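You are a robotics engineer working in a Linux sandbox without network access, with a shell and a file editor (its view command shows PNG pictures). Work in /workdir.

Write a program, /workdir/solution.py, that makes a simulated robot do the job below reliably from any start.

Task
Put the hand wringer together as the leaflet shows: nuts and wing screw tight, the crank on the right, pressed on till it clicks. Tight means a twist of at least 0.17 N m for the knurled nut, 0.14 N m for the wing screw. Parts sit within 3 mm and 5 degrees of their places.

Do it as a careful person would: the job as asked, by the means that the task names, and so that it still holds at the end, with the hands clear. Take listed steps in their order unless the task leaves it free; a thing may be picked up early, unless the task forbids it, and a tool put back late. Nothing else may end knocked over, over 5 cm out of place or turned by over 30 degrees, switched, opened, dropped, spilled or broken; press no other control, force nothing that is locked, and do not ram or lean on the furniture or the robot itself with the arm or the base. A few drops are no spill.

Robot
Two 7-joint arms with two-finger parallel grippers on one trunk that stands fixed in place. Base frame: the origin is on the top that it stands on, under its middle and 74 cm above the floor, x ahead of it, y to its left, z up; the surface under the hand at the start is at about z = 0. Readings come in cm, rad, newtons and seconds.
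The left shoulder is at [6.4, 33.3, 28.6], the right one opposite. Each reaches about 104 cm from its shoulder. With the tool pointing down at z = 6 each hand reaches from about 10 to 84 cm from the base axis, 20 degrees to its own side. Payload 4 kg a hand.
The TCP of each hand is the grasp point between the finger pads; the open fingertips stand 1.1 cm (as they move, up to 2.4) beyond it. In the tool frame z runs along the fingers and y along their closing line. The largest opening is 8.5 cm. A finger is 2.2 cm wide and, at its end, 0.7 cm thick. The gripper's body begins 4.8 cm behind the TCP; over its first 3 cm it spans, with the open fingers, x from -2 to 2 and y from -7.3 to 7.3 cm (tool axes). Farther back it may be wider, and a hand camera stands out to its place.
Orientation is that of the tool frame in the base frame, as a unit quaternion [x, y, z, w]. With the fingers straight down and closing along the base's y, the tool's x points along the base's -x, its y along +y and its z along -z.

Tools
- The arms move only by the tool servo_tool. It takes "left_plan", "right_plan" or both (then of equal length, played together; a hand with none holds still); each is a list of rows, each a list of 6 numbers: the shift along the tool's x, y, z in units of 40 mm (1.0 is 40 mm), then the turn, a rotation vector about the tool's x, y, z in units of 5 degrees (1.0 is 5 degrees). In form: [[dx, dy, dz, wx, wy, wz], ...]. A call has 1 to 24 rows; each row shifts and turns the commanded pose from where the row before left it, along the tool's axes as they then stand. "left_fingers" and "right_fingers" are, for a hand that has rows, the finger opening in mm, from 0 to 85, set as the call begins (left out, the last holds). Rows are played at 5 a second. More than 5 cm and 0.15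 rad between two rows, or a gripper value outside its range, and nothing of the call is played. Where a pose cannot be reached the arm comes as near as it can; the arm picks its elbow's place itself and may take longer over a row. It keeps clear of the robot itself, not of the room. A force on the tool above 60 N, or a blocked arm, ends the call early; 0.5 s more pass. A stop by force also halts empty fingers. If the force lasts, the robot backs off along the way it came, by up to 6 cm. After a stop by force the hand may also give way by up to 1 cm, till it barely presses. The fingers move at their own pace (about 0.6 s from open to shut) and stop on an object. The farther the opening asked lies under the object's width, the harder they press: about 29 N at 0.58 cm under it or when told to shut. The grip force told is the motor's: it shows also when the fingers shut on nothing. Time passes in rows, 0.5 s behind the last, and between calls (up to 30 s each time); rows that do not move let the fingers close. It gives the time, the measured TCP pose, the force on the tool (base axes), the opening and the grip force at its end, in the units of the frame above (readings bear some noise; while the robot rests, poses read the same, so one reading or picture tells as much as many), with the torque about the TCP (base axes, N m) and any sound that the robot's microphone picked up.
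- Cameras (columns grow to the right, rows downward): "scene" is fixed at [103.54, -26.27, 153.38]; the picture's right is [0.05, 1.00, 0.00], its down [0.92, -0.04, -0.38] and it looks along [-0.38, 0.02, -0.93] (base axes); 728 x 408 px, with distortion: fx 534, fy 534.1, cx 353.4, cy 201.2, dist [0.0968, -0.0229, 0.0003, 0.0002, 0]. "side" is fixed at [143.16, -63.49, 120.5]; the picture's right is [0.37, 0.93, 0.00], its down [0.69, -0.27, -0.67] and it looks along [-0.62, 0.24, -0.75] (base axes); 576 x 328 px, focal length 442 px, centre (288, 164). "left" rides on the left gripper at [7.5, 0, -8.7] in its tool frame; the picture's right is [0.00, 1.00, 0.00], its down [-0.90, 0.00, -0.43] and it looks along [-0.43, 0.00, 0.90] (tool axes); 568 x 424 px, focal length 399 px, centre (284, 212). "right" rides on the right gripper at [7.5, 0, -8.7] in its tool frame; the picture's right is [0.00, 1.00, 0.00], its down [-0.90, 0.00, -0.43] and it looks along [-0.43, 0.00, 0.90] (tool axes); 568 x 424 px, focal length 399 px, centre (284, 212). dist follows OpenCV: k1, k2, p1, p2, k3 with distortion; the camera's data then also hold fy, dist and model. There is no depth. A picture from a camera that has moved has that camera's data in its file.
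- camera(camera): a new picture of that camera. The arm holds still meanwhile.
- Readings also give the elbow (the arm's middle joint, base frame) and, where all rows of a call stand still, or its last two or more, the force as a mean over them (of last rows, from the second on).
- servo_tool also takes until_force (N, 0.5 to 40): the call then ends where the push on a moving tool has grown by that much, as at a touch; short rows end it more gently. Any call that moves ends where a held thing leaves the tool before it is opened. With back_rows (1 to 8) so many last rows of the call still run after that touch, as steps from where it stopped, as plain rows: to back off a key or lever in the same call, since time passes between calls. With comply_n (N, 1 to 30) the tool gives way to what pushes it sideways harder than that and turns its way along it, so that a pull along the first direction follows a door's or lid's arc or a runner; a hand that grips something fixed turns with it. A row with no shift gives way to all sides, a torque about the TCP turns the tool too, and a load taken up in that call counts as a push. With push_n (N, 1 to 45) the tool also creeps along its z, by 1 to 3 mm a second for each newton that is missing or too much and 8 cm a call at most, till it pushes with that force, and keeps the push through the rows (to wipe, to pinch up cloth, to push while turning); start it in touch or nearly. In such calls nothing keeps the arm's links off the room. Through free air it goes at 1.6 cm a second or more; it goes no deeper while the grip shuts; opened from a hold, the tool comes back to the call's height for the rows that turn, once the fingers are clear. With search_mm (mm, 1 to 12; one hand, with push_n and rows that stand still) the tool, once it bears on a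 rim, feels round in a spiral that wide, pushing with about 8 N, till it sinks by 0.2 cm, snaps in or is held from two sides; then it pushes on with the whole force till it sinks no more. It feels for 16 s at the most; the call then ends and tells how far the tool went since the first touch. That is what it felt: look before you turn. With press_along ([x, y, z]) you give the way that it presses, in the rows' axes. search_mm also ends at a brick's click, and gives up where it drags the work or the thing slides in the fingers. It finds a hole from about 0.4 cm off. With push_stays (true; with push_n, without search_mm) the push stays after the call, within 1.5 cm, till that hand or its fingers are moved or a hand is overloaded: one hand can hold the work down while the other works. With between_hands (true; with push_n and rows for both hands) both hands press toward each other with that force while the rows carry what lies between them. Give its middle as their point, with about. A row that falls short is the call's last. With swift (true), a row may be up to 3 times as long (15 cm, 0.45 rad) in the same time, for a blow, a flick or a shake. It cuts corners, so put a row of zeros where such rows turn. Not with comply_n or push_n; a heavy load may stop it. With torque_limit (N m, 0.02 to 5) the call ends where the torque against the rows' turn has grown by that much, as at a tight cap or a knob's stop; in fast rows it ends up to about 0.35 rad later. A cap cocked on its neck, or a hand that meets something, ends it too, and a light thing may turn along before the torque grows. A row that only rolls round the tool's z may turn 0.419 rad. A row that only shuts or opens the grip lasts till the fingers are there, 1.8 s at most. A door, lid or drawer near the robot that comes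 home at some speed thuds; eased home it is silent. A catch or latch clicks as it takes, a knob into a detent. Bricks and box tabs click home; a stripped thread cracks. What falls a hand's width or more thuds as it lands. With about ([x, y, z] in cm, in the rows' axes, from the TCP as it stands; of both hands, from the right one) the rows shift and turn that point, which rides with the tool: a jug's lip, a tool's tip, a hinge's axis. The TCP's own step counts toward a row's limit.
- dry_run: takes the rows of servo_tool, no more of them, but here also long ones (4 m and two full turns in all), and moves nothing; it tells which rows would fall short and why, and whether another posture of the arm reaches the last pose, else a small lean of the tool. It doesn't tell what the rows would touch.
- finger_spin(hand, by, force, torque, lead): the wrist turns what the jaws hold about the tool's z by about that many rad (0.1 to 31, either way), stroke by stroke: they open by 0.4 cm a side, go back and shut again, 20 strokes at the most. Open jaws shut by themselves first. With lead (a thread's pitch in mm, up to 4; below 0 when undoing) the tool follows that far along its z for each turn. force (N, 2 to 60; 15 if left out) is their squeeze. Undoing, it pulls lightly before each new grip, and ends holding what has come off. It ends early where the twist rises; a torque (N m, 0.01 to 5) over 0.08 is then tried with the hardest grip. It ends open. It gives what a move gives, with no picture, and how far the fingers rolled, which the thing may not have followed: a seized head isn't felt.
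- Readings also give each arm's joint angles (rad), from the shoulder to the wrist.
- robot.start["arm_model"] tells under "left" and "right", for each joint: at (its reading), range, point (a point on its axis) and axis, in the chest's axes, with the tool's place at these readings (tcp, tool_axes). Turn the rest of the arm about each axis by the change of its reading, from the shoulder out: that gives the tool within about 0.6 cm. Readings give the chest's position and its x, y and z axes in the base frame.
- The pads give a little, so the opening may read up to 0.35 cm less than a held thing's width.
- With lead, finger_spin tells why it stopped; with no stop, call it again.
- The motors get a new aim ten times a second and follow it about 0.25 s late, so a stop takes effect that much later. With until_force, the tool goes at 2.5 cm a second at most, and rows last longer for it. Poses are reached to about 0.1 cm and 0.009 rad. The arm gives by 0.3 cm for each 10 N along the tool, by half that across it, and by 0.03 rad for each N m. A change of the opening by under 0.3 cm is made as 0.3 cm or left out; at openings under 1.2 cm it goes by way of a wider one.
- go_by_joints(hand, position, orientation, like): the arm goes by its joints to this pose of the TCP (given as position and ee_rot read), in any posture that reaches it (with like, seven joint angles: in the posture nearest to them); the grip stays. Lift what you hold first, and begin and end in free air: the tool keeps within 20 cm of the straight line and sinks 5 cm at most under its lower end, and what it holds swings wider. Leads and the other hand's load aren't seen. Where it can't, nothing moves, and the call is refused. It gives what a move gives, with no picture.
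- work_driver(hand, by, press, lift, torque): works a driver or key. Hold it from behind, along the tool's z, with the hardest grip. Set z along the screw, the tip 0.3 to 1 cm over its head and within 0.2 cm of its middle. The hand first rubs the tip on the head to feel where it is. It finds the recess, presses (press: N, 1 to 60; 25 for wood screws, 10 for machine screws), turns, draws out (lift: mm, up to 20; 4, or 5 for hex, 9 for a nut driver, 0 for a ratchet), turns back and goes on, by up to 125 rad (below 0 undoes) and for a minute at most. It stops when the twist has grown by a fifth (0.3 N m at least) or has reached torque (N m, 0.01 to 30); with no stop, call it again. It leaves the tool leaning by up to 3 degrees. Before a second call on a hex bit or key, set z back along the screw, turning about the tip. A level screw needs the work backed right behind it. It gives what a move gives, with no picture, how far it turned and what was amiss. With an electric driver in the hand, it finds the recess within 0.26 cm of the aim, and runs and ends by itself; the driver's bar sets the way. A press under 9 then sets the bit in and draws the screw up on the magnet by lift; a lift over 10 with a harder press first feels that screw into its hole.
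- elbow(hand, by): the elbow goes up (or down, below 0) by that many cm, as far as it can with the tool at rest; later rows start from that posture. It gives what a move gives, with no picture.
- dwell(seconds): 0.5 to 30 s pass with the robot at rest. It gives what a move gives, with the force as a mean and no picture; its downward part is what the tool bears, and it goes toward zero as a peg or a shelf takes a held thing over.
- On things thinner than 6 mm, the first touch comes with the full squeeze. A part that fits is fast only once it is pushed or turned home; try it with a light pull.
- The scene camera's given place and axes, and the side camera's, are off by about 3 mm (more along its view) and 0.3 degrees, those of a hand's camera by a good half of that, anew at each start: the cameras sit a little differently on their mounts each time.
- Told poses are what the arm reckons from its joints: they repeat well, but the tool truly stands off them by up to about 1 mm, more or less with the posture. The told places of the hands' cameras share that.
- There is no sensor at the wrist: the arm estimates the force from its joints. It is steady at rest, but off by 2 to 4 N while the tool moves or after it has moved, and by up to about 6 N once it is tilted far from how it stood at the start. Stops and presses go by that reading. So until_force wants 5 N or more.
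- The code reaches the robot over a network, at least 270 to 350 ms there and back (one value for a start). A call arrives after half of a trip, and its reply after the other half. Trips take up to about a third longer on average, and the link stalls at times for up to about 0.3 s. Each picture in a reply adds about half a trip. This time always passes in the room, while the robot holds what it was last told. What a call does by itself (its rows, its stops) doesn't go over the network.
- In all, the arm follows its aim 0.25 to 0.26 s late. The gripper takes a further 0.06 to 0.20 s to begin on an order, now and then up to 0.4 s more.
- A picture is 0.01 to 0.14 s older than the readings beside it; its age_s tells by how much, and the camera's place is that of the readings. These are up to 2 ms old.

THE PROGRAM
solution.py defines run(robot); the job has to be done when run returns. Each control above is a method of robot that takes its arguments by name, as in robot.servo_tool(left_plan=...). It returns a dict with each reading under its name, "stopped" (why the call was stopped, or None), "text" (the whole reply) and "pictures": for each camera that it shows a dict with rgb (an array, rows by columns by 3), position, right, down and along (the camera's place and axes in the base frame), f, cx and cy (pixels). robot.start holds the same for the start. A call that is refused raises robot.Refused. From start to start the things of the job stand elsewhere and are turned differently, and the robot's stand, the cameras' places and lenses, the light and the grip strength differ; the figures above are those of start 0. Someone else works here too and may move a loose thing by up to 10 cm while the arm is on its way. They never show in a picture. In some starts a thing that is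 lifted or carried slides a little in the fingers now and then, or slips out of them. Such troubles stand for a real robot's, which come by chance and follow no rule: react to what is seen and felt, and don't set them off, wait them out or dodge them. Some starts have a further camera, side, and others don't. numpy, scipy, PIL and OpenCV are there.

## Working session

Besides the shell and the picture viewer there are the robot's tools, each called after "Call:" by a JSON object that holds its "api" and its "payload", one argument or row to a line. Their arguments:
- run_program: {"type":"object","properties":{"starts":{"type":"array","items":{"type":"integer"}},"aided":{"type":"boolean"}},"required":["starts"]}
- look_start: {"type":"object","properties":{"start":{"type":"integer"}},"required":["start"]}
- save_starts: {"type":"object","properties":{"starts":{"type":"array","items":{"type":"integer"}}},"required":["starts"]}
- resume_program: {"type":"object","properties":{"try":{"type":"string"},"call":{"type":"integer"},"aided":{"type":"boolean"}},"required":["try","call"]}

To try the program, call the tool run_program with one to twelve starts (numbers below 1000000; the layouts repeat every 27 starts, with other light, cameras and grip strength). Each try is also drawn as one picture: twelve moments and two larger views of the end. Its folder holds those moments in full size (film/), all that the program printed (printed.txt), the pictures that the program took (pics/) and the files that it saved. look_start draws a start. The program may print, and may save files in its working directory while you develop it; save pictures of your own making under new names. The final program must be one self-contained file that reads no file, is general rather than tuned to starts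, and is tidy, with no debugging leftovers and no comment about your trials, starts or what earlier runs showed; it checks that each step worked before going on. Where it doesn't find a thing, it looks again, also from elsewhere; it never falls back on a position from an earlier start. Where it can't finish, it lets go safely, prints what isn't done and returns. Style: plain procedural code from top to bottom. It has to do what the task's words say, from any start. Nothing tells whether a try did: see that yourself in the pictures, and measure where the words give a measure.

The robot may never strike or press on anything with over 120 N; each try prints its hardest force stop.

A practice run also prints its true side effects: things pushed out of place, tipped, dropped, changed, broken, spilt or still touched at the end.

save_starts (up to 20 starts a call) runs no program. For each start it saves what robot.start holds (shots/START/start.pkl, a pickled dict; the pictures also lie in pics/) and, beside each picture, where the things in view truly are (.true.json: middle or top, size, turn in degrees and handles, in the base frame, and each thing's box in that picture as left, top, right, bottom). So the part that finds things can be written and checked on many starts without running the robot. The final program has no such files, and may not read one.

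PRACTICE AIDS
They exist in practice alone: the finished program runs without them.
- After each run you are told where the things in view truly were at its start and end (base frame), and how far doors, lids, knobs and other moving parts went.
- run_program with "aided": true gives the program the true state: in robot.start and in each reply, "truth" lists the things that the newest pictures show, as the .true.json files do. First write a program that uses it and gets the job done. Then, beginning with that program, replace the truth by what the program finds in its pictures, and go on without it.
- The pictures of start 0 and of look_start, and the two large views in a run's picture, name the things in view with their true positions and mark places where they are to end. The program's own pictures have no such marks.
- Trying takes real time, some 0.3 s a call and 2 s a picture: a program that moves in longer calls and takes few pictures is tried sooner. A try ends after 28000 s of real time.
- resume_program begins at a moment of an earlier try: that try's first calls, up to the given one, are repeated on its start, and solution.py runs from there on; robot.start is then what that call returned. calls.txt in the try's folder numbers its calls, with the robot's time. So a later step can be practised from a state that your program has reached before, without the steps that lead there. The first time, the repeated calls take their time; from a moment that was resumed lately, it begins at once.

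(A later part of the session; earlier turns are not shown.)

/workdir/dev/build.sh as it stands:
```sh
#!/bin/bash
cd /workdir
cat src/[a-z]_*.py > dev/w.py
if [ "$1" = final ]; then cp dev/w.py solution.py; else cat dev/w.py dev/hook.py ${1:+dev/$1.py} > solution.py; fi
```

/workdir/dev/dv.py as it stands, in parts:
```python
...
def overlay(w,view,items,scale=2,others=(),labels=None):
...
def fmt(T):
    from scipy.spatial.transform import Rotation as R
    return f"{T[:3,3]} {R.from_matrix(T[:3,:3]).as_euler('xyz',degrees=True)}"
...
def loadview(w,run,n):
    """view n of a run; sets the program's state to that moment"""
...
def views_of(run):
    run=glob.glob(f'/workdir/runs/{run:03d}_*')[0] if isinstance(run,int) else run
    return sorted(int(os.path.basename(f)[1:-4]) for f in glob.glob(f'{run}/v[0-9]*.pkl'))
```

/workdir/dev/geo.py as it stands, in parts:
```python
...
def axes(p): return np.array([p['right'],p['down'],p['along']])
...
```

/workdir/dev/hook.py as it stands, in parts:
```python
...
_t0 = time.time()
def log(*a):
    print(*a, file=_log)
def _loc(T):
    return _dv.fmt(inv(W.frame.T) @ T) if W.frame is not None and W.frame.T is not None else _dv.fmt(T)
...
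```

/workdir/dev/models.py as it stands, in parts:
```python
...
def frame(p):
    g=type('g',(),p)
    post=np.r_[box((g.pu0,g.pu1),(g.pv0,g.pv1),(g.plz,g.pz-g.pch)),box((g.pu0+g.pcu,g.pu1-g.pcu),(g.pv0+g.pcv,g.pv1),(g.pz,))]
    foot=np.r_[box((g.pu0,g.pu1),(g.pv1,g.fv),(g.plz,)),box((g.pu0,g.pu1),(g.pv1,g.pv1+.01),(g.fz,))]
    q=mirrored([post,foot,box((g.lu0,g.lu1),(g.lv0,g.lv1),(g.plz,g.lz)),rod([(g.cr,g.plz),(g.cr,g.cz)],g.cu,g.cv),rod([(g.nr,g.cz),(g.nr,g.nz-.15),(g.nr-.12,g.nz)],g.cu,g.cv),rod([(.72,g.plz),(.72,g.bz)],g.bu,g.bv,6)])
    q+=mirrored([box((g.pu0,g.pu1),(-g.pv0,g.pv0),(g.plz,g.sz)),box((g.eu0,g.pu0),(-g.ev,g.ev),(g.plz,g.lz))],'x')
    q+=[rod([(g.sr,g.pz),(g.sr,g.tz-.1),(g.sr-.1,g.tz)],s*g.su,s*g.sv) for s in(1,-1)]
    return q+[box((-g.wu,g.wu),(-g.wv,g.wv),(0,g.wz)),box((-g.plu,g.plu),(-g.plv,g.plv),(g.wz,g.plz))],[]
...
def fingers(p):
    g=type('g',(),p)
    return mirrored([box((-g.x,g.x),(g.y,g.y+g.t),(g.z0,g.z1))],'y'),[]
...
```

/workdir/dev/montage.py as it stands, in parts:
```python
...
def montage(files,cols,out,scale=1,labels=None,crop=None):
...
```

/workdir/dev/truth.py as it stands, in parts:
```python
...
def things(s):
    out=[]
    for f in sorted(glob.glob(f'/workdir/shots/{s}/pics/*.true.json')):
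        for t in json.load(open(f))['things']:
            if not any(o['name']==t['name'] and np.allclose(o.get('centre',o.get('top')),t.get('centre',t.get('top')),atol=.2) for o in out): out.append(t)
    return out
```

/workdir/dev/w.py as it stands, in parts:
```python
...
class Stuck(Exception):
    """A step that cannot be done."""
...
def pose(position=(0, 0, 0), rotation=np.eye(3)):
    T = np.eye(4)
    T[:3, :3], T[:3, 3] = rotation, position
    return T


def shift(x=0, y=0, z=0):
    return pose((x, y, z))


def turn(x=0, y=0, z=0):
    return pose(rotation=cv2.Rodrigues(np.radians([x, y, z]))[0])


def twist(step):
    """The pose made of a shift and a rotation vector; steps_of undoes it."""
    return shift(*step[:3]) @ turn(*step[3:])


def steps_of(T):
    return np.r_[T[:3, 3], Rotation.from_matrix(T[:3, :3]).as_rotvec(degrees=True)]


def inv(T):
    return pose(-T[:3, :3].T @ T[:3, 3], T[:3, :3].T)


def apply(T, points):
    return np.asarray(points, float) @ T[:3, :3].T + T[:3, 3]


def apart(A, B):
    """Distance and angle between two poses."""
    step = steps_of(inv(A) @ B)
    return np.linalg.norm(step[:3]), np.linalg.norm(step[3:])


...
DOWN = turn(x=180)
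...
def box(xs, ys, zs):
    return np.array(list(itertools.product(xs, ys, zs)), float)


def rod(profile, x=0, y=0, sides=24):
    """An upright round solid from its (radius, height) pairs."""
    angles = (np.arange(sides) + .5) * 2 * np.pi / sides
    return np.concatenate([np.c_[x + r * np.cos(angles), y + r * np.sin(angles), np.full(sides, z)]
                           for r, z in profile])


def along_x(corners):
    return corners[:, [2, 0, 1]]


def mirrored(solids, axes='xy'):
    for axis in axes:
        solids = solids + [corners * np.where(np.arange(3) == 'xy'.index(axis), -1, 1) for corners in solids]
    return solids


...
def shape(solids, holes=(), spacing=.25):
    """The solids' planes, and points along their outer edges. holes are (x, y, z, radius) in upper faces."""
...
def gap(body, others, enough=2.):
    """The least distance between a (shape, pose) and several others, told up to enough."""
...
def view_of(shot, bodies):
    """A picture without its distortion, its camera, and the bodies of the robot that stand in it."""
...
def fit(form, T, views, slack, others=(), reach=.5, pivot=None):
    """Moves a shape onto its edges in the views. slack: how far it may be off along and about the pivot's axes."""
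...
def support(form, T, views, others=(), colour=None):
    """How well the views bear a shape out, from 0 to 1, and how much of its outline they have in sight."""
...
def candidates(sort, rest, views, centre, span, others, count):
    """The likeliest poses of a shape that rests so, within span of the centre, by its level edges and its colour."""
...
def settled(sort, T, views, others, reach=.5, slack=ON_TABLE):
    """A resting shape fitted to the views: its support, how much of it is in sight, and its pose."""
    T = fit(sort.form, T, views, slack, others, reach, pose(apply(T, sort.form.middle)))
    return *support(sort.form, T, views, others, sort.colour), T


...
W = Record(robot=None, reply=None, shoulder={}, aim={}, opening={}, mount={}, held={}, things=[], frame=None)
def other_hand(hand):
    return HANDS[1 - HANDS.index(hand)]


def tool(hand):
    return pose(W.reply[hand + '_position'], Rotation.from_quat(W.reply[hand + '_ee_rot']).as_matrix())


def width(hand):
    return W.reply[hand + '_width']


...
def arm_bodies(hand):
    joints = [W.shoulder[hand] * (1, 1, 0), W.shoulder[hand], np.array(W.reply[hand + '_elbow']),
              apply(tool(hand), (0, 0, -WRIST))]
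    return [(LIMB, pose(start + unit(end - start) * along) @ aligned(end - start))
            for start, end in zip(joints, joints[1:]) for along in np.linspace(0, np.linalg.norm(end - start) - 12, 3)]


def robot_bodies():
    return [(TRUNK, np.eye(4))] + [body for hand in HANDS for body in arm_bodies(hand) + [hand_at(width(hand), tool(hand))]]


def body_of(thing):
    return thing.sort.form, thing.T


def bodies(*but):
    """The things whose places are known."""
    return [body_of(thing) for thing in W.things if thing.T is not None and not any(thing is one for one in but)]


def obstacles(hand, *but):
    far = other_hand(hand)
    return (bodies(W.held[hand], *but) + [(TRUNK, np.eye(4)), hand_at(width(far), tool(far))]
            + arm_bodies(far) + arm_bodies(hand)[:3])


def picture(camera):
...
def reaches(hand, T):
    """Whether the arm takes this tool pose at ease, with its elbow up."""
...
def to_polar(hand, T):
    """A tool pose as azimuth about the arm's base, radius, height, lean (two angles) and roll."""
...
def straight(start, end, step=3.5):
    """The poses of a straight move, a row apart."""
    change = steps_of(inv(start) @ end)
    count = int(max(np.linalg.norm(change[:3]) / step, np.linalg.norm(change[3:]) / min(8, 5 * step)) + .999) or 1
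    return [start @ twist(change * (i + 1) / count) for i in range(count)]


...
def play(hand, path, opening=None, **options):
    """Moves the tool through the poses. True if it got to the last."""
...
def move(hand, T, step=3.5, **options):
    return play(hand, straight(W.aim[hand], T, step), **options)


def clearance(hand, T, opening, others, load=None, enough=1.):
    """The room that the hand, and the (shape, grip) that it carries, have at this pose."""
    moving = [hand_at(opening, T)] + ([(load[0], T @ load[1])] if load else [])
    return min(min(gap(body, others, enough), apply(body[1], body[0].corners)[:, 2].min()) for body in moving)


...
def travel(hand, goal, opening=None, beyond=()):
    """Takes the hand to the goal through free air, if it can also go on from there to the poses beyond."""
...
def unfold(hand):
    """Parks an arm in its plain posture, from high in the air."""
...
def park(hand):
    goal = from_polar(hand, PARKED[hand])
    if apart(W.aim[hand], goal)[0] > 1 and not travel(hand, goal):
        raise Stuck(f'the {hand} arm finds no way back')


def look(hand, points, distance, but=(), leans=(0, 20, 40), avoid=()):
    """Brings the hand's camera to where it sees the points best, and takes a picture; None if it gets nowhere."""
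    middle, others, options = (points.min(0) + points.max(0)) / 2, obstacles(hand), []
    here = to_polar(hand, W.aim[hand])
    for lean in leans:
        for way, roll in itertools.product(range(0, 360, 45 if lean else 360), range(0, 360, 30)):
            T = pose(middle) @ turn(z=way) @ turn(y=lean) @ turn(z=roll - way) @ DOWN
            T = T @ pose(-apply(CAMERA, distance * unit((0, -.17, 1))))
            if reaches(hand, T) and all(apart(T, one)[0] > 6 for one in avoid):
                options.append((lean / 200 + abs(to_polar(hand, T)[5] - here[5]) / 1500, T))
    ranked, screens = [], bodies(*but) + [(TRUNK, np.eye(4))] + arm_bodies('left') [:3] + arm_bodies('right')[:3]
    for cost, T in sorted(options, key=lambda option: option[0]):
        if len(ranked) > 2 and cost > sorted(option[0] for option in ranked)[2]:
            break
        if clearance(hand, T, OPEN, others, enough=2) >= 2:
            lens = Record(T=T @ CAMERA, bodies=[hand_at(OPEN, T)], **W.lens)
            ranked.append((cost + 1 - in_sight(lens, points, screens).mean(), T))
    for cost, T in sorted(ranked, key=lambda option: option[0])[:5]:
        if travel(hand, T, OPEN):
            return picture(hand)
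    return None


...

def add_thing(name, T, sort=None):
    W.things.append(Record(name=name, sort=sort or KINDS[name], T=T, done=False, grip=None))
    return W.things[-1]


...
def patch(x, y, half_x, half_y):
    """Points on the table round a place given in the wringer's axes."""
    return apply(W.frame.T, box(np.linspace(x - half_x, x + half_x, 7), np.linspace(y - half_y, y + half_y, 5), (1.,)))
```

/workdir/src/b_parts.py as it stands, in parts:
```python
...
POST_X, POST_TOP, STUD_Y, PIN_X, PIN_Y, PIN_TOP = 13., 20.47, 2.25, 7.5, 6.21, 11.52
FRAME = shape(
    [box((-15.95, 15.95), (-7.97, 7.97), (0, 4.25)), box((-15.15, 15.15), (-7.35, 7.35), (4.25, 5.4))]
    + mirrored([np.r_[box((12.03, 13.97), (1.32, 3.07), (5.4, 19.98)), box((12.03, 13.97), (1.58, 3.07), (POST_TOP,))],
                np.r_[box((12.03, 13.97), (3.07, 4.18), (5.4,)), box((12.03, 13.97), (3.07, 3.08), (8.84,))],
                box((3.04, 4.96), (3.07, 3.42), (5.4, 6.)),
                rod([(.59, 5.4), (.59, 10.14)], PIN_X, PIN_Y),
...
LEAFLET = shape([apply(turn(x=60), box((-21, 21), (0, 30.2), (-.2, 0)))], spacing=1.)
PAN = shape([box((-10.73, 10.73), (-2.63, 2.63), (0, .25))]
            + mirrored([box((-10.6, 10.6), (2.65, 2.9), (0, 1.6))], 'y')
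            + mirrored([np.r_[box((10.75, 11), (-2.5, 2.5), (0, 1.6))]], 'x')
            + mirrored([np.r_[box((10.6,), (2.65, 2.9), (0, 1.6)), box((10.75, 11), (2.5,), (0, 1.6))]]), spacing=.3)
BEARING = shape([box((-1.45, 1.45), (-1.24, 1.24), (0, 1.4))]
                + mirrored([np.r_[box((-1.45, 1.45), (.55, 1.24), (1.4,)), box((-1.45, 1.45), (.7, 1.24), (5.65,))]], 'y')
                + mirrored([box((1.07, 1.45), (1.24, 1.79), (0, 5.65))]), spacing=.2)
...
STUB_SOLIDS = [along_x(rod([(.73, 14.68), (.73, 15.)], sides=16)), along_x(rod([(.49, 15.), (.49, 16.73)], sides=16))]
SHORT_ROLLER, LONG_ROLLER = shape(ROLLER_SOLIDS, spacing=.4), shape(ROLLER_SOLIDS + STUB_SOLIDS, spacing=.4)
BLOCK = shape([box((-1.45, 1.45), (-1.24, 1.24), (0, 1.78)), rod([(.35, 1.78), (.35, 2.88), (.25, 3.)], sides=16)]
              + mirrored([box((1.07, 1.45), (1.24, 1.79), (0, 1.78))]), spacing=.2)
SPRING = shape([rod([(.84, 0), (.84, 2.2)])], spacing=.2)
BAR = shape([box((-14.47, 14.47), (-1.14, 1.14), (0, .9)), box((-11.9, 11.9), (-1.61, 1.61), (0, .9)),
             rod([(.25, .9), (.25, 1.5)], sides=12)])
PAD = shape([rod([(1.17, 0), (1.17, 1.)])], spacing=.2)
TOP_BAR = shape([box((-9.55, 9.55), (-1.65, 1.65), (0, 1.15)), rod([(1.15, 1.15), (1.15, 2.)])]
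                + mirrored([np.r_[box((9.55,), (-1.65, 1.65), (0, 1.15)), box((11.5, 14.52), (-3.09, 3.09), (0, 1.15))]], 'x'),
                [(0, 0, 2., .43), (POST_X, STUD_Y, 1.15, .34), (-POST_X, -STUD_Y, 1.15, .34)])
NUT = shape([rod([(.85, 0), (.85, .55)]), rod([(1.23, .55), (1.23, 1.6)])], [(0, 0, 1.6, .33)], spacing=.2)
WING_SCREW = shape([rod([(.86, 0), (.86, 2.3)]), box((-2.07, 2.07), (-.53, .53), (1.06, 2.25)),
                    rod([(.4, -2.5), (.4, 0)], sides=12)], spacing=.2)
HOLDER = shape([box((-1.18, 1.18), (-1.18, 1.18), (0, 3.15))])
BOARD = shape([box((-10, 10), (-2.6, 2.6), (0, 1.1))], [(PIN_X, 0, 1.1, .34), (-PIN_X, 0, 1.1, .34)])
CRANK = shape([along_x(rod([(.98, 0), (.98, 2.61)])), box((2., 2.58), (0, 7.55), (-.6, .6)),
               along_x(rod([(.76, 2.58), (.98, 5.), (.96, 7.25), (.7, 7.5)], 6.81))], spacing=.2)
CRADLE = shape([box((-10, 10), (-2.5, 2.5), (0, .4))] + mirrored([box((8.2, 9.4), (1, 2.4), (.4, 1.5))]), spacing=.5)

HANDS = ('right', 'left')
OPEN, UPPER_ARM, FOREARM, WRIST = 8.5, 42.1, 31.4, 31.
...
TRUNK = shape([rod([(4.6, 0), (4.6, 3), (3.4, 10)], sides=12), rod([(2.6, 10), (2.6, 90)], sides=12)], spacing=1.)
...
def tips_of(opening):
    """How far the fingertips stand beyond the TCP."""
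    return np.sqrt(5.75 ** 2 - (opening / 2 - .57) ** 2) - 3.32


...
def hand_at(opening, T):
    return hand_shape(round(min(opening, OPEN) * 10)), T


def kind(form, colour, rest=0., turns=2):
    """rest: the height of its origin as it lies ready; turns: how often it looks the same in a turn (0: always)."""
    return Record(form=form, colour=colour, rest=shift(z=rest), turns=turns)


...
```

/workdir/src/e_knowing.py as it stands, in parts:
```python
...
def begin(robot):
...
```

View /workdir/v/a.png

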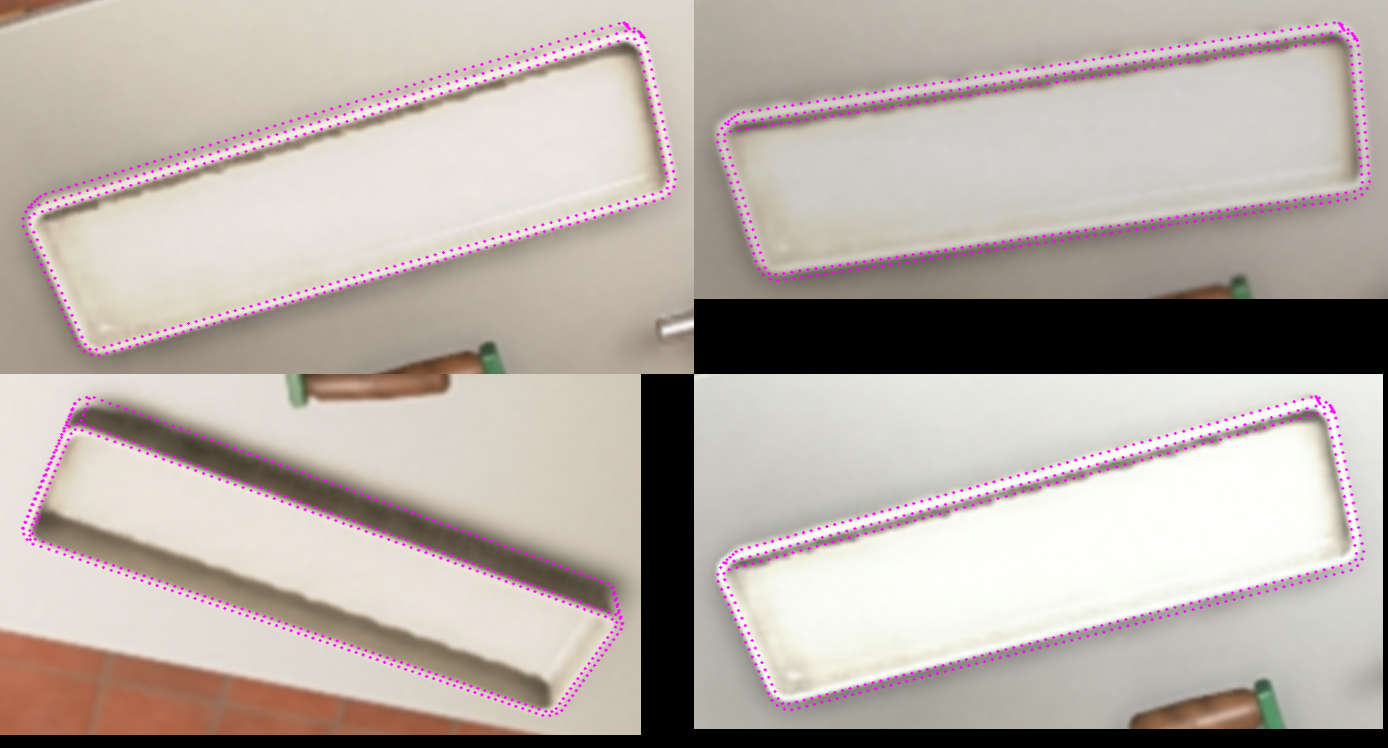

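```bash
cd /workdir && python3 - <<'E'
p='src/b_parts.py';s=open(p).read()
s=s.replace("""PAN = shape([box((-10.73, 10.73), (-2.63, 2.63), (0, .25))]
            + mirrored([box((-10.6, 10.6), (2.65, 2.9), (0, 1.6))], 'y')
            + mirrored([np.r_[box((10.75, 11), (-2.5, 2.5), (0, 1.6))]], 'x')
            + mirrored([np.r_[box((10.6,), (2.65, 2.9), (0, 1.6)), box((10.75, 11), (2.5,), (0, 1.6))]]), spacing=.3)
""","""PAN = shape([box((-10.7, 10.7), (-2.6, 2.6), (0, .25))]
            + mirrored([box((-10.6, 10.6), (2.62, 2.9), (0, 1.6))], 'y')
            + mirrored([box((10.72, 11), (-2.5, 2.5), (0, 1.6))], 'x')
            + mirrored([np.r_[box((10.6,), (2.62, 2.9), (0, 1.6)), box((10.72, 11), (2.5,), (0, 1.6))]]), spacing=.3)
""")
s=s.replace("(-11.9, 11.9), (-1.61, 1.61), (0, .9)","(-11.9, 11.9), (-1.66, 1.66), (0, .9)")
s=s.replace("""CRANK = shape([along_x(rod([(.98, 0), (.98, 2.61)])), box((2., 2.58), (0, 7.55), (-.6, .6)),
               along_x(rod([(.76, 2.58), (.98, 5.), (.96, 7.25), (.7, 7.5)], 6.81))], spacing=.2)
""","""CRANK = shape([along_x(rod([(.98, 0), (.98, 2.61)])), box((2., 2.58), (0, 7.55), (-.6, .6)),
               along_x(rod([(.76, 2.58), (.98, 5.), (.96, 7.25), (.7, 7.5)], 6.81))], spacing=.2)
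CRANK.inner = np.r_[box((.5, 1.3, 2.1), (-.5, 0, .5), (0,)), box((2.3,), np.arange(1, 6, .33), (.2,))]
""")
i=s.index("def kind(form")
s=s[:i]+'''def resting(form, **angles):
    """A shape turned so, on the table."""
    return shift(z=-apply(turn(**angles), form.corners)[:, 2].min()) @ turn(**angles)


def grips(width, places, rolls=(0, 180), leans=(0, 12, -12, 24, -24), bite=.6):
    """Ways to hold a part: tool poses in its axes, with the fingertips bite beyond the places; the better ones first."""
    return [Record(width=width, cost=abs(lean) / 12 + rank / 2,
                   T=shift(*place) @ turn(z=roll) @ turn(y=lean) @ DOWN @ shift(z=bite - tips_of(width)))
            for rank, place in enumerate(places) for roll in rolls for lean in leans]


def kind(form, colour, holds=(), turns=2, ready=(np.eye(4),), mark=None):
    """turns: how often it looks the same in a turn (0: always); ready: how it is laid out; mark: what tells it apart."""
    return Record(form=form, colour=colour, holds=holds, turns=turns, ready=ready, mark=mark)


ACROSS, ALL_ROUND = (90, 270), range(0, 360, 15)
KINDS = {
    'frame': kind(FRAME, 'green'),
    'leaflet': kind(LEAFLET, 'print', turns=1, ready=[shift(z=.6)]),
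    'cradle': kind(CRADLE, 'black'),
    'holder': kind(HOLDER, 'black'),
    'top bar': kind(TOP_BAR, 'green', grips(3.3, [(0, 0, .85), (1.5, 0, .85), (-1.5, 0, .85)])),
    'feed board': kind(BOARD, 'wood', grips(5.2, [(0, 0, .85)])),
    'long roller': kind(LONG_ROLLER, 'pale', grips(3.6, [(0, 0, 0)], bite=1.1), 1, [shift(z=2.2)], shape(STUB_SOLIDS, spacing=.1)),
    'short roller': kind(SHORT_ROLLER, 'pale', grips(3.6, [(0, 0, 0)], bite=1.1), ready=[shift(z=2.2)]),
    'drip pan': kind(PAN, 'pale', grips(5.8, [(0, 0, 1.)])),
    'pressure bar': kind(BAR, 'pale', grips(3.35, [(0, 0, .8)])),
    'crank': kind(CRANK, 'green', (), 1, [resting(CRANK), resting(CRANK, x=180)]),
    'pressure block': kind(BLOCK, 'red', grips(2.9, [(0, 0, 1.1)], ACROSS)),
    'spring': kind(SPRING, 'blue', grips(1.7, [(0, 0, 1.6)], ALL_ROUND), 0),
    'thrust pad': kind(PAD, 'orange', grips(2.35, [(0, 0, .85)], ALL_ROUND), 0),
    'knurled nut': kind(NUT, 'brass', grips(2.46, [(0, 0, 1.1)], ALL_ROUND), 0),
    'bearing block': kind(BEARING, 'black', grips(2.9, [(0, 0, 4.95)], ACROSS)),
    'wing screw': kind(WING_SCREW, 'black', grips(1.72, [(0, 0, 1.5)]), ready=[shift(z=3.15)]),
}
PAIRS = ('feed board', 'pressure block', 'spring', 'knurled nut', 'bearing block')

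'''
open(p,'w').write(s)

p='src/d_moving.py';s=open(p).read()
s=s.replace("return min(min(gap(body, others, enough), apply(body[1], body[0].corners)[:, 2].min()) for body in moving)",
"return min(min(gap(body, others, enough), apply(body[1], body[0].corners)[:, 2].min() + .2) for body in moving)")
s=s.replace("arm_bodies('left') [:3]","arm_bodies('left')[:3] + [hand_at(OPEN, tool(other_hand(hand)))]")
open(p,'w').write(s)

p='src/e_knowing.py';s=open(p).read()
s=s.replace("""def add_thing(name, T, sort=None):
    W.things.append(Record(name=name, sort=sort or KINDS[name], T=T, done=False, grip=None))""",
"""def add_thing(name, T=None):
    W.things.append(Record(name=name, sort=KINDS[name], T=T, fixed=not KINDS[name].holds, grip=None))""")
s+='''
def middle_of(thing):
    return apply(thing.T, thing.sort.form.middle)


def search(thing, views, centre, span, rests=None, reach=.5, count=5):
    """The best place for a thing within span of the centre, and its support."""
    sort, others, best = thing.sort, bodies(thing), (0., None)
    for rest in rests or sort.ready:
        for T in candidates(sort, rest, views, centre, span, others, count):
            for way in (0, 180) if sort.mark else (0,):
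                score, in_view, found = settled(sort, T @ turn(z=way), views, others, reach)
                if sort.mark:
                    score *= .6 + .5 * support(sort.mark, found, views, others)[0]
                if score > best[0] and in_view > .6 and gap((sort.form, found), others, 0) > -.25:
                    best = score, found
    return best


def find_frame(views):
    """Finds the wringer's frame and the leaflet, which stands behind it."""
    W.frame, leaflet = add_thing('frame'), add_thing('leaflet')
    score, W.frame.T = search(W.frame, views[-1:], (45, -15), 70, reach=1.2)
    if score < .3:
        raise Stuck('the frame is not to be seen')
    W.frame.T = W.frame.T
    find_leaflet(leaflet, views, W.frame.T[:2, 3], 55)
    if apply(inv(W.frame.T), middle_of(leaflet))[1] < 0:
        W.frame.T = W.frame.T @ turn(z=180)


def find_leaflet(leaflet, views, centre, span):
    others = bodies(leaflet)
    found = [settled(leaflet.sort, T, views, others, 2.5)
             for T in candidates(leaflet.sort, leaflet.sort.ready[0], views, centre, span, others, 10)]
    found = [one for one in found if apply(inv(one[2]), W.frame.T[:3, 3])[1] < 0 and one[1] > .4]
    if not found:
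        raise Stuck('the leaflet is not to be seen')
    leaflet.T = max(found, key=lambda one: one[0])[2]
    log('leaflet', max(found, key=lambda one: one[0])[:2], _loc(leaflet.T))


def nearer_hand(point):
    return min(HANDS, key=lambda hand: abs(np.linalg.norm((point - W.shoulder[hand])[:2]) - 45))


def look_round(places, distance, **options):
    """Pictures of the table at places in the wringer's axes, each by the hand that is better placed for it."""
    views, leaflet = [], W.things[1]
    for hand in HANDS:
        for place in places:
            points = patch(*place)
            points = points[apply(inv(leaflet.T), points)[:, 1] < -1]
            if len(points) > 3 and hand == nearer_hand(points.mean(0)):
                park(other_hand(hand))
                views.append(look(hand, points, distance, [] if any(place[:2]) else [W.frame], **options))
    return [view for view in views if view]


SURVEY = [(x, y, 16, 10) for x, y in ((0, 0), (0, 15), (-30, 6), (-30, -17), (0, -19), (30, -19), (32, 0), (32, 15))] \\
    + [(18, 12, 8, 6)]


def take_stock(views):
    for thing in W.things:
        if thing.T is None:
            score, T = search(thing, views, W.frame.T[:2, 3], 58)
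            log('found', thing.name, round(score, 2), _loc(T) if T is not None else None)
            if score > .52:
                thing.T = T
                if 'roller' in thing.name:
                    add_thing('cradle', shift(z=-T[2, 3]) @ T)
                if thing.name == 'wing screw':
                    add_thing('holder', shift(z=-T[2, 3]) @ T)


def survey():
    """Finds the frame and all the parts."""
    views = [view_of(shot, robot_bodies()) for shot in W.robot.start['pictures'].values()]
    for hand in ('left', 'right'):
        unfold(hand)
    views.append(picture('scene'))
    find_frame(views)
    close = look_round(SURVEY, 40)
    for reach in (1.2, .4):
        W.frame.T = settled(W.frame.sort, W.frame.T, [view for view in close if view.camera == 'right'], [], reach)[2]
    find_leaflet(W.things[1], views + close, W.things[1].T[:2, 3], 12)
    for name, sort in KINDS.items():
        for _ in range((name in PAIRS) + 1 if sort.holds or name == 'crank' else 0):
            add_thing(name)
    take_stock(close)
    if any(thing.T is None for thing in W.things):
        take_stock(close + look_round([(x + 5, y - 4, 12, 8) for x, y, _, _ in SURVEY], 32, leans=(20, 40)))
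    missing = [thing.name for thing in W.things if thing.T is None]
    if missing:
        raise Stuck('not found: ' + ', '.join(missing))

'''
s=s.replace("    W.frame.T = W.frame.T\n","")
open(p,'w').write(s)
E
cat > dev/t4.py <<'E'
from dv import *
import w,truth
from w import *
w.log=lambda *a:print(*a,end=' ; ');w._loc=lambda T:''
NAME={'spring':'coil spring'}
for run in sys.argv[1:]:
    s=int(run.split('start')[1]);run='/workdir/runs/'+run
    views=[loadview(w,run,n) for n in views_of(run)[:10]];hv=views[1:];t=time.time()
    W.things=W.things[:2];F=W.frame
    for r in (1.2,.4): sc,iv,F.T=settled(F.sort,F.T,[v for v in hv if v.camera=='right'],[],r)
    find_leaflet(W.things[1],views,W.things[1].T[:2,3],12);print(fmt(inv(F.T)@W.things[1].T))
    for name, sort in KINDS.items():
        for _ in range((name in PAIRS) + 1 if sort.holds or name == 'crank' else 0): add_thing(name)
    take_stock(hv)
    print([ (t.name,round(min([np.linalg.norm((middle_of(t)-q['centre'])[:2]) for q in truth.things(s) if q['name']==NAME.get(t.name,t.name)] or [0]),2)) for t in W.things if t.T is not None and min([np.linalg.norm((middle_of(t)-q['centre'])[:2]) for q in truth.things(s) if q['name']==NAME.get(t.name,t.name)] or [0])>.3],time.time()-t)
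    montage([overlay(w,v,bodies(W.frame),1) for v in hv],3,f'/workdir/v/s{s}.png')
E
dev/build.sh; cd dev; (python3 t4.py 010_start2 010_start9 010_start20 > /tmp/a.txt &  python3 t4.py 010_start6 010_start8 >/tmp/b.txt; wait); cat /tmp/a.txt /tmp/b.txt | sed 's/found //g'
```

```text
leaflet (np.float64(0.5555555555555556), 0.7214611872146118)  ; [-28.19  17.69   0.48] [-0.06 -0.09  7.17]
top bar 0.96  ; feed board 0.99  ; feed board 0.98  ; long roller 0.8  ; short roller 0.85  ; drip pan 0.69  ; pressure bar 0.9  ; crank 0.88  ; pressure block 0.83  ; pressure block 0.83  ; spring 0.88  ; spring 0.84  ; thrust pad 0.99  ; knurled nut 0.92  ; knurled nut 0.92  ; bearing block 0.89  ; bearing block 0.88  ; wing screw 0.66  ; [] 41.036967277526855
leaflet (np.float64(0.7265917602996255), 0.9468085106382979)  ; [-34.82  21.22   0.49] [ 0.49  0.04 16.67]
top bar 0.96  ; feed board 0.8  ; feed board 0.71  ; long roller 0.8  ; short roller 0.79  ; drip pan 0.7  ; pressure bar 0.89  ; crank 0.69  ; pressure block 0.61  ; pressure block 0.61  ; spring 0.78  ; spring 0.78  ; thrust pad 0.82  ; knurled nut 0.79  ; knurled nut 0.76  ; bearing block 0.74  ; bearing block 0.7  ; wing screw 0.62  ; [] 40.56452989578247
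leaflet (np.float64(0.9018567639257294), 0.9361702127659575)  ; [-25.28  20.34   0.62] [ 0.59  0.11 -0.05]
top bar 0.93  ; feed board 0.97  ; feed board 0.97  ; long roller 0.74  ; short roller 0.86  ; drip pan 0.61  ; pressure bar 0.8  ; crank 0.65  ; pressure block 0.77  ; pressure block 0.76  ; spring 0.93  ; spring 0.91  ; thrust pad 0.74  ; knurled nut 0.93  ; knurled nut 0.92  ; bearing block 0.83  ; bearing block 0.83  ; wing screw 0.72  ; [] 26.806450605392456Traceback (most recent call last):
  File "/workdir/dev/t4.py", line 11, in <module>
    find_leaflet(W.things[1],views,W.things[1].T[:2,3],12);print(fmt(inv(F.T)@W.things[1].T))
    ~~~~~~~~~~~~^^^^^^^^^^^^^^^^^^^^^^^^^^^^^^^^^^^^^^^^^^
  File "/workdir/dev/w.py", line 816, in find_leaflet
    raise Stuck('the leaflet is not to be seen')
w.Stuck: the leaflet is not to be seen
```

```bash
cd /workdir && sed -i 's/W.things\[1\].T\[:2, 3\], 12)/W.things[1].T[:2, 3], 25)/' src/e_knowing.py && sed -i 's/T\[:2,3\],12)/T[:2,3],25)/' dev/t4.py && cat > src/f_handling.py <<'E'

# ---------------------------------------------------------------- picking up and putting down

class Mishap(Exception):
    """Something went otherwise than planned; the step can be tried again."""


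def loose():
    return [thing for thing in W.things if not thing.fixed and thing.T is not None and thing.grip is None]


def find_again(thing, views):
    """Looks for a thing that is not where it was: in the views at hand, from above, and then further round."""
    last, thing.T = middle_of(thing), None
    x, y, _ = apply(inv(W.frame.T), last)
    for places, span in (((), 12), ([(x, y, 12, 12)], 15),
                         ([(x + dx, y + dy, 12, 9) for dx in (-12, 12) for dy in (-9, 9)], 28), (SURVEY, 80)):
        views = views + look_round(places, 36)
        score, T = search(thing, views, last, span, count=3 + span // 8)
        log('again', thing.name, span, round(score, 2), _loc(T) if T is not None else None)
        if score > .55:
            thing.T = T
            return
    raise Stuck(f'the {thing.name} is nowhere to be seen')


def check_round(thing, view):
    """Refits a thing and its neighbours to a close view. False if any of them had gone from its place."""
    gone = []
    for one in loose():
        if one is thing or gap(body_of(thing), [body_of(one)], 7) < 7:
            score, in_view, T = settled(one.sort, one.T, [view], bodies(one), slack=(.3, .3, .04, .2, .2, 3))
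            log('  check', one.name, round(score, 2), round(in_view, 2), steps_of(inv(one.T) @ T).round(2))
            if score > .4 and (one is thing or in_view > .8):
                one.T = T
            elif score < (.4 if one is thing else .2) and in_view > (.2 if one is thing else .6):
                gone.append(one)
    for one in gone:
        find_again(one, [view])
    return not gone


def jaw_room(hand, T, wide, others, margin):
    """The opening, a little over this width, with which the hand can come down to the pose; or None."""
    for opening in (wide + 1.4, wide + .8):
        if all(clearance(hand, shift(z=up) @ T, opening, others, enough=margin) >= margin for up in (0, 1.5, 3, 5, 7)):
            return opening
    return None


def release_height(hand, T, wide, others):
    """How far over this pose the hand has to stop, if it is to open without touching anything."""
    for up in np.arange(0, 4.5, .15):
        if clearance(hand, shift(z=up) @ T, wide + .8, others, enough=.12) >= .12:
            return up
    return None


def takings(thing, hands=HANDS):
    """The hands and holds with which a thing can be reached where it lies, the better ones first."""
    options = []
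    for hand, hold in itertools.product(hands, thing.sort.holds):
        T = thing.T @ hold.T
        if T[2, 2] < -.6 and reaches(hand, T) and reaches(hand, shift(z=5) @ T):
            options.append((hold.cost + abs(to_polar(hand, T)[5]) / 200 + (hand == 'left') / 4, hand, hold))
    return [option[1:] for option in sorted(options, key=lambda option: option[0])]


def standing_obstacles(hand, thing):
    return bodies(thing) + [(TRUNK, np.eye(4))] + arm_bodies('left')[:3] + arm_bodies('right')[:3]


def plans(thing, targets, drop, hands=HANDS):
    """The ways to take a thing to one of the targets in one hold, letting it slide the last drop cm at the most."""
    others = standing_obstacles(None, thing)
    for hand, hold in takings(thing, hands):
        ends = [target for target in targets if (target @ hold.T)[2, 2] < -.3 and reaches(hand, target @ hold.T)
                and reaches(hand, shift(z=max(3, 25 - target[2, 3]) * bool(drop)) @ target @ hold.T)]
        if ends and jaw_room(hand, thing.T @ hold.T, hold.width, others, .3):
            for target in sorted(ends, key=lambda end: abs(to_polar(hand, end @ hold.T)[5]))[:8]:
                if clearance(hand, shift(z=drop) @ target @ hold.T, hold.width + .8, others, enough=.12) >= .12:
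                    yield Record(hand=hand, hold=hold, target=target)
                    break


def alike(thing, T):
    """The poses in which a thing looks the same as in T."""
    return [T @ turn(z=angle) for angle in np.arange(0, 360, 360 / (thing.sort.turns or 24))]


def rest(hand, rows=2, **options):
    return play(hand, [W.aim[hand]] * rows, **options)


def ease(hand, T, **options):
    """A straight move that ends slowly, to come to the pose closely."""
    distance, angle = apart(W.aim[hand], T)
    near = T @ twist(steps_of(inv(T) @ W.aim[hand]) * min(1, .4 / max(distance, angle / 3, .01)))
    return play(hand, straight(W.aim[hand], near, 2) + straight(near, T, .1) + [T], **options)


def feel_down(hand, T, force=7, step=.45):
    """Moves to the pose, or till the hand meets something. Returns how far short it stopped."""
    play(hand, straight(W.aim[hand], T, step), until_force=force)
    return apart(tool(hand), T)[0]


def in_hand(hand, views, tool_pose, slack=(.3, .05, .3, .5, 4, .5)):
    """Refits the held thing to the views; raises Mishap if it has left the fingers."""
    thing = W.held[hand]
    if width(hand) < thing.width - .55:
        log('  lost: width', width(hand))
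        thing.grip, W.held[hand] = None, None
        raise Mishap(f'the {thing.name} has slipped out')
    T, pivot = tool_pose @ thing.grip, tool_pose @ shift(z=tips_of(thing.width) - .6)
    for reach in (.6, .25):
        T = fit(thing.sort.form, T, views, slack, bodies(thing), reach, pivot)
    score = support(thing.sort.form, T, views, bodies(thing))
    log('  in hand', np.round(score, 2), steps_of(inv(pivot) @ T @ inv(thing.grip) @ inv(tool_pose) @ pivot).round(2))
    thing.grip = inv(tool_pose) @ T
    thing.T = tool(hand) @ thing.grip


def pick(thing, plan):
    """Takes a thing up in the planned hold. False if the hand cannot get there."""
    hand, hold = plan.hand, plan.hold
    park(other_hand(hand))
    opening = jaw_room(hand, thing.T @ hold.T, hold.width, obstacles(hand, thing), .3)
    if not (opening and travel(hand, shift(z=6) @ thing.T @ hold.T, OPEN if thing.sort.form.radius > 5 else hold.width + 3.5,
                               [thing.T @ hold.T])):
        return False
    if not check_round(thing, picture(hand)):
        raise Mishap(f'something has been moved near the {thing.name}')
    goal = thing.T @ hold.T
    opening = jaw_room(hand, goal, hold.width, obstacles(hand, thing), .2)
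    if not opening:
        return False
    move(hand, shift(z=max(2.5, thing.sort.form.high[2] - (goal @ shift(z=2.4))[2, 3] + 1)) @ goal, 2, opening=opening)
    if feel_down(hand, goal) > .25:
        move(hand, shift(z=7) @ goal, 2)
        raise Mishap(f'the fingers met something over the {thing.name}')
    rest(hand, 3, opening=hold.width - .7)
    if abs(width(hand) - hold.width + .1) > .45:
        rest(hand, 2, opening=opening)
        move(hand, shift(z=7) @ goal, 2)
        raise Mishap(f'the fingers did not close on the {thing.name}')
    grip = inv(tool(hand)) @ thing.T
    middle = apply(inv(hold.T), (0, 0, 0))
    thing.grip = shift(y=middle[1] - grip[1, 3]) @ (grip if not thing.sort.turns else pose(grip[:3, 3], hold.T[:3, :3].T))
    thing.width, W.held[hand] = hold.width, thing
    move(hand, shift(z=4) @ goal, 1.5)
    in_hand(hand, [picture(hand)], tool(hand))
    return True


def let_go(hand, wider=.8):
    thing = W.held[hand]
    rest(hand, 3, opening=thing.width + wider)
    thing.grip, W.held[hand] = None, None


def put_down(hand, target):
    """Sets the held thing on the table."""
    thing = W.held[hand]
    if not travel(hand, shift(z=3) @ target @ inv(thing.grip)):
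        raise Stuck(f'there is no way to put the {thing.name} down')
    in_hand(hand, [picture(hand)], tool(hand))
    goal = target @ inv(thing.grip)
    move(hand, shift(z=.6) @ goal, 1.5)
    feel_down(hand, shift(z=-.05) @ goal, 5, .2)
    let_go(hand, 1.2)
    thing.T = target
    move(hand, shift(z=6) @ goal, 1.5)


def free_places(thing):
    """Places on the table with room round them that both hands reach, the nearer ones first."""
    others = standing_obstacles(None, thing)
    spots = [W.frame.T @ shift(x, y) for x in np.arange(-40, 44, 3.) for y in np.arange(-27, 15, 3.)]
    spots = [spot for spot in spots if all(31 < np.linalg.norm((spot[:3, 3] - W.shoulder[hand])[:2]) < 66 for hand in HANDS)]
    rooms = [min(gap(body_of(one), [(PAD, spot)], 5) for one in W.things if one is not thing and one.T is not None) for spot in spots]
    order = np.argsort([np.linalg.norm(spot[:3, 3] - thing.T[:3, 3]) / 30 - room for spot, room in zip(spots, rooms)])
    return [spots[i] for i in order if rooms[i] > 2]


def relay(thing, targets, drop):
    """Moves a thing to a place on the table from where it can go to its target."""
    start = thing.T
    for spot, yaw in itertools.product(free_places(thing)[:12], (0, 90, 45, 135)):
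        thing.T = place = spot @ turn(z=yaw) @ resting(thing.sort.form)
        fits = gap(body_of(thing), bodies(thing), 1) >= 1 and next(plans(thing, targets, drop), None)
        thing.T = start
        for plan in itertools.islice(plans(thing, alike(thing, place), 0), 3 if fits else 0):
            if pick(thing, plan):
                return put_down(plan.hand, plan.target)
    raise Stuck(f'the {thing.name} is out of reach')


def fetch(things, seat, drop, hands=HANDS):
    """Takes up one of the things so that it can go to the seat. Returns it and the plan."""
    for _ in range(3):
        for thing in things:
            for plan in itertools.islice(plans(thing, alike(thing, seat), drop, hands), 4):
                log('plan', thing.name, plan.hand, round(plan.hold.cost, 1), _loc(thing.T @ plan.hold.T))
                if pick(thing, plan):
                    return thing, plan
        things = sorted(things, key=lambda one: not takings(one, ['left']))
        log('relay', things[0].name)
        relay(things[0], alike(things[0], seat), drop)
    raise Stuck(f'the {things[0].name} cannot be taken up')


# ---------------------------------------------------------------- putting parts in

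def on_frame(camera):
    """A picture whose camera's place is corrected by how it shows the frame."""
    view = picture(camera)
    seen = W.frame.T
    for reach in (.5, .2):
        seen = fit(FRAME, seen, [view], (.12, .12, .12, .15, .15, .15), bodies(W.frame), reach, view.T)
    view.offset = W.frame.T @ inv(seen)
    log('  on frame', camera, np.round(support(FRAME, seen, [view], bodies(W.frame)), 2),
        steps_of(inv(W.frame.T @ shift(z=15)) @ seen @ shift(z=15)).round(2))
    view.T = view.offset @ view.T
    view.bodies = [(form, view.offset @ T) for form, T in view.bodies]
    return view


def watch(hand, seat):
    """Brings the other hand's camera to where it sees both ends of a long part. True if it got there."""
    points = apply(seat, box((-15, -12, 12, 15), (-1, 1), (1, 4)))
    return look(other_hand(hand), points, 42, [W.frame, W.held[hand]], leans=(45, 58)) is not None


def take_aim(hand, seat, base, watched):
    """Looks at the held part and the frame together. Returns the tool's pose that brings the part to its seat."""
    thing = W.held[hand]
    views = [on_frame(camera) for camera in [hand] + [other_hand(hand)] * watched]
    in_hand(hand, views, views[0].offset @ tool(hand))
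    return inv(views[0].offset) @ seat @ inv(thing.grip), views


def entry_height(thing, seat):
    """From how far over its seat a part passes close to anything."""
    others = bodies(thing)
    return next(up for up in np.arange(24 - seat[2, 3], -.3, -.2)
                if up < 0 or gap((thing.sort.form, shift(z=up) @ seat), others, .3) < .3) + .6


def sits(thing, seat, views):
    """Refits a part to the views; True if it is in its seat."""
    T = seat
    for reach in (.8, .3):
        T = fit(thing.sort.form, T, views, (.15, .15, .4, 2, 2, 2), bodies(thing), reach)
    score, in_view = support(thing.sort.form, T, views, bodies(thing))
    log('  sits', thing.name, round(score, 2), round(in_view, 2), steps_of(inv(seat) @ T).round(2), _loc(T))
    thing.T = T
    distance, angle = apart(seat, T)
    return score > .4 and distance < .3 and angle < 4


def put_in(name, seat, drop=.01, base=None):
    """Fetches a part and lowers it into its seat, given in the wringer's axes."""
    log('=====', name, seat[:3, 3], W.reply['clock'])
    things = [thing for thing in loose() if thing.name == name]
    thing, plan = fetch(things, W.frame.T @ seat, drop)
    hand, seat = plan.hand, plan.target
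    entry = entry_height(thing, seat)
    goal = seat @ inv(thing.grip)
    stop = release_height(hand, goal, thing.width, obstacles(hand))
    top = max(entry, POST_TOP + 1.5 - apply(seat, thing.sort.form.corners)[:, 2].min())
    log('entry', entry, 'stop', stop, 'top', top)
    if not travel(hand, shift(z=top + 1.5) @ goal, beyond=[shift(z=stop) @ goal]):
        raise Stuck(f'there is no way to carry the {name}')
    watched = thing.sort.form.radius > 5 and watch(hand, seat)
    if top > entry + 1:
        goal, _ = take_aim(hand, seat, base, watched)
        ease(hand, shift(z=top) @ goal)
        feel_down(hand, shift(z=entry) @ goal)
    else:
        ease(hand, shift(z=entry) @ goal)
    for _ in range(3):
        goal, _ = take_aim(hand, seat, base, watched)
        error = steps_of(inv(tool(hand)) @ shift(z=entry) @ goal)
        log('  error', error.round(2))
        if np.linalg.norm(error[:2]) + np.radians(abs(error[5])) * thing.sort.form.radius < .06:
            break
        ease(hand, shift(z=entry) @ goal)
    short = feel_down(hand, shift(z=stop - .1) @ goal, 6, .25)
    log('  short', short)
    take_aim(hand, seat, base, watched)
    let_go(hand)
    thing.T = seat
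    move(hand, shift(z=5) @ W.aim[hand], 1)
    sits(thing, seat, [on_frame(camera) for camera in [hand] + [other_hand(hand)] * watched])
    thing.fixed = True
    move(hand, shift(z=max(0, 28 - W.aim[hand][2, 3])) @ W.aim[hand], 2)

E
cat > dev/x_a.py <<'E'
def run(robot):
    begin(robot)
    survey()
    picture('scene')
    put_in('drip pan', shift(z=5.4))
    for end in (-1, 1): put_in('bearing block', shift(end * POST_X, 0, 7.86), 4)
    put_in('long roller', shift(z=9.8))
    put_in('short roller', shift(z=13.4))
E
cat >> dev/hook.py <<'E'
E
python3 - <<'E'
p='/workdir/dev/hook.py';s=open(p).read()
s=s.replace("def log(*a):\n    print(*a, file=_log)","def log(*a):\n    print(*[round(float(x), 2) if isinstance(x, (float, np.floating)) else x for x in a], file=_log)")
open(p,'w').write(s)
E
dev/build.sh x_a; cd dev; python3 -c "import w"
```

```text
(no output)
```

Call:
{"api": "run_program", "payload": {
  "starts": [2]
}}

```text
start 2: the program crashed; ended at 163 s after 81 calls; force stops 0; side effects: none; picture: runs/011_start2/film.png
truly, at the start (base frame, cm): drip pan middle [30.6, 6.8, 0.8], turned 136.0 degrees; bearing block middle [19.5, -36.6, 2.8], turned 109.0 degrees; bearing block middle [16.1, -19.8, 2.8], turned 135.0 degrees; long roller middle [67.3, -40.2, 2.2], turned -135.0 degrees; short roller middle [42.6, -15.4, 2.2], turned -135.0 degrees; pressure block middle [27.0, -16.7, 1.5], turned 132.0 degrees; pressure block middle [19.8, -15.4, 1.5], turned 144.0 degrees; coil spring middle [11.3, -8.4, 1.1], turned 103.0 degrees; coil spring middle [15.5, -5.0, 1.1], turned 172.0 degrees; pressure bar middle [55.1, -11.1, 0.8], turned 135.0 degrees; thrust pad middle [27.9, -9.4, 0.5], turned 114.0 degrees; top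 bar middle [78.8, -38.6, 1.0], turned 134.0 degrees; feed board middle [68.9, -52.3, 0.6], turned 137.0 degrees; feed board middle [54.2, -54.3, 0.6], turned 147.0 degrees; knurled nut middle [7.5, -13.6, 0.8], turned 159.0 degrees; knurled nut middle [18.2, 5.7, 0.8], turned 157.0 degrees
truly, at the end (base frame, cm): drip pan middle [39.6, -31.0, 6.3], turned -45.0 degrees; bearing block middle [18.8, -36.4, 2.8], turned 117.0 degrees; bearing block middle [16.1, -19.8, 2.8], turned 135.0 degrees; long roller middle [67.3, -40.2, 2.2], turned -135.0 degrees; short roller middle [42.6, -15.4, 2.2], turned -135.0 degrees; pressure block middle [27.0, -16.7, 1.5], turned 132.0 degrees; pressure block middle [19.8, -15.4, 1.5], turned 144.0 degrees; coil spring middle [11.3, -8.4, 1.1], turned 103.0 degrees; coil spring middle [15.5, -5.0, 1.1], turned 172.0 degrees; pressure bar middle [55.1, -11.1, 0.8], turned 135.0 degrees; thrust pad middle [27.9, -9.4, 0.5], turned 114.0 degrees; top bar middle [78.8, -38.6, 1.0], turned 134.0 degrees; feed board middle [68.9, -52.3, 0.6], turned 137.0 degrees; feed board middle [54.2, -54.3, 0.6], turned 147.0 degrees; knurled nut middle [7.5, -13.6, 0.8], turned 159.0 degrees; knurled nut middle [18.2, 5.7, 0.8], turned 157.0 degrees
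Traceback (most recent call last):
  File "solution.py", line 1236, in run
    for end in (-1, 1): put_in('bearing block', shift(end * POST_X, 0, 7.86), 4)
                        ~~~~~~^^^^^^^^^^^^^^^^^^^^^^^^^^^^^^^^^^^^^^^^^^^^^^^^^^
  File "solution.py", line 1141, in put_in
    thing, plan = fetch(things, W.frame.T @ seat, drop)
                  ~~~~~^^^^^^^^^^^^^^^^^^^^^^^^^^^^^^^^
  File "solution.py", line 1080, in fetch
    if pick(thing, plan):
       ~~~~^^^^^^^^^^^^^
  File "solution.py", line 1027, in pick
    in_hand(hand, [picture(hand)], tool(hand))
    ~~~~~~~^^^^^^^^^^^^^^^^^^^^^^^^^^^^^^^^^^^
  File "solution.py", line 989, in in_hand
    raise Mishap(f'the {thing.name} has slipped out')
<run_path>.Mishap: the bearing block has slipped out
```

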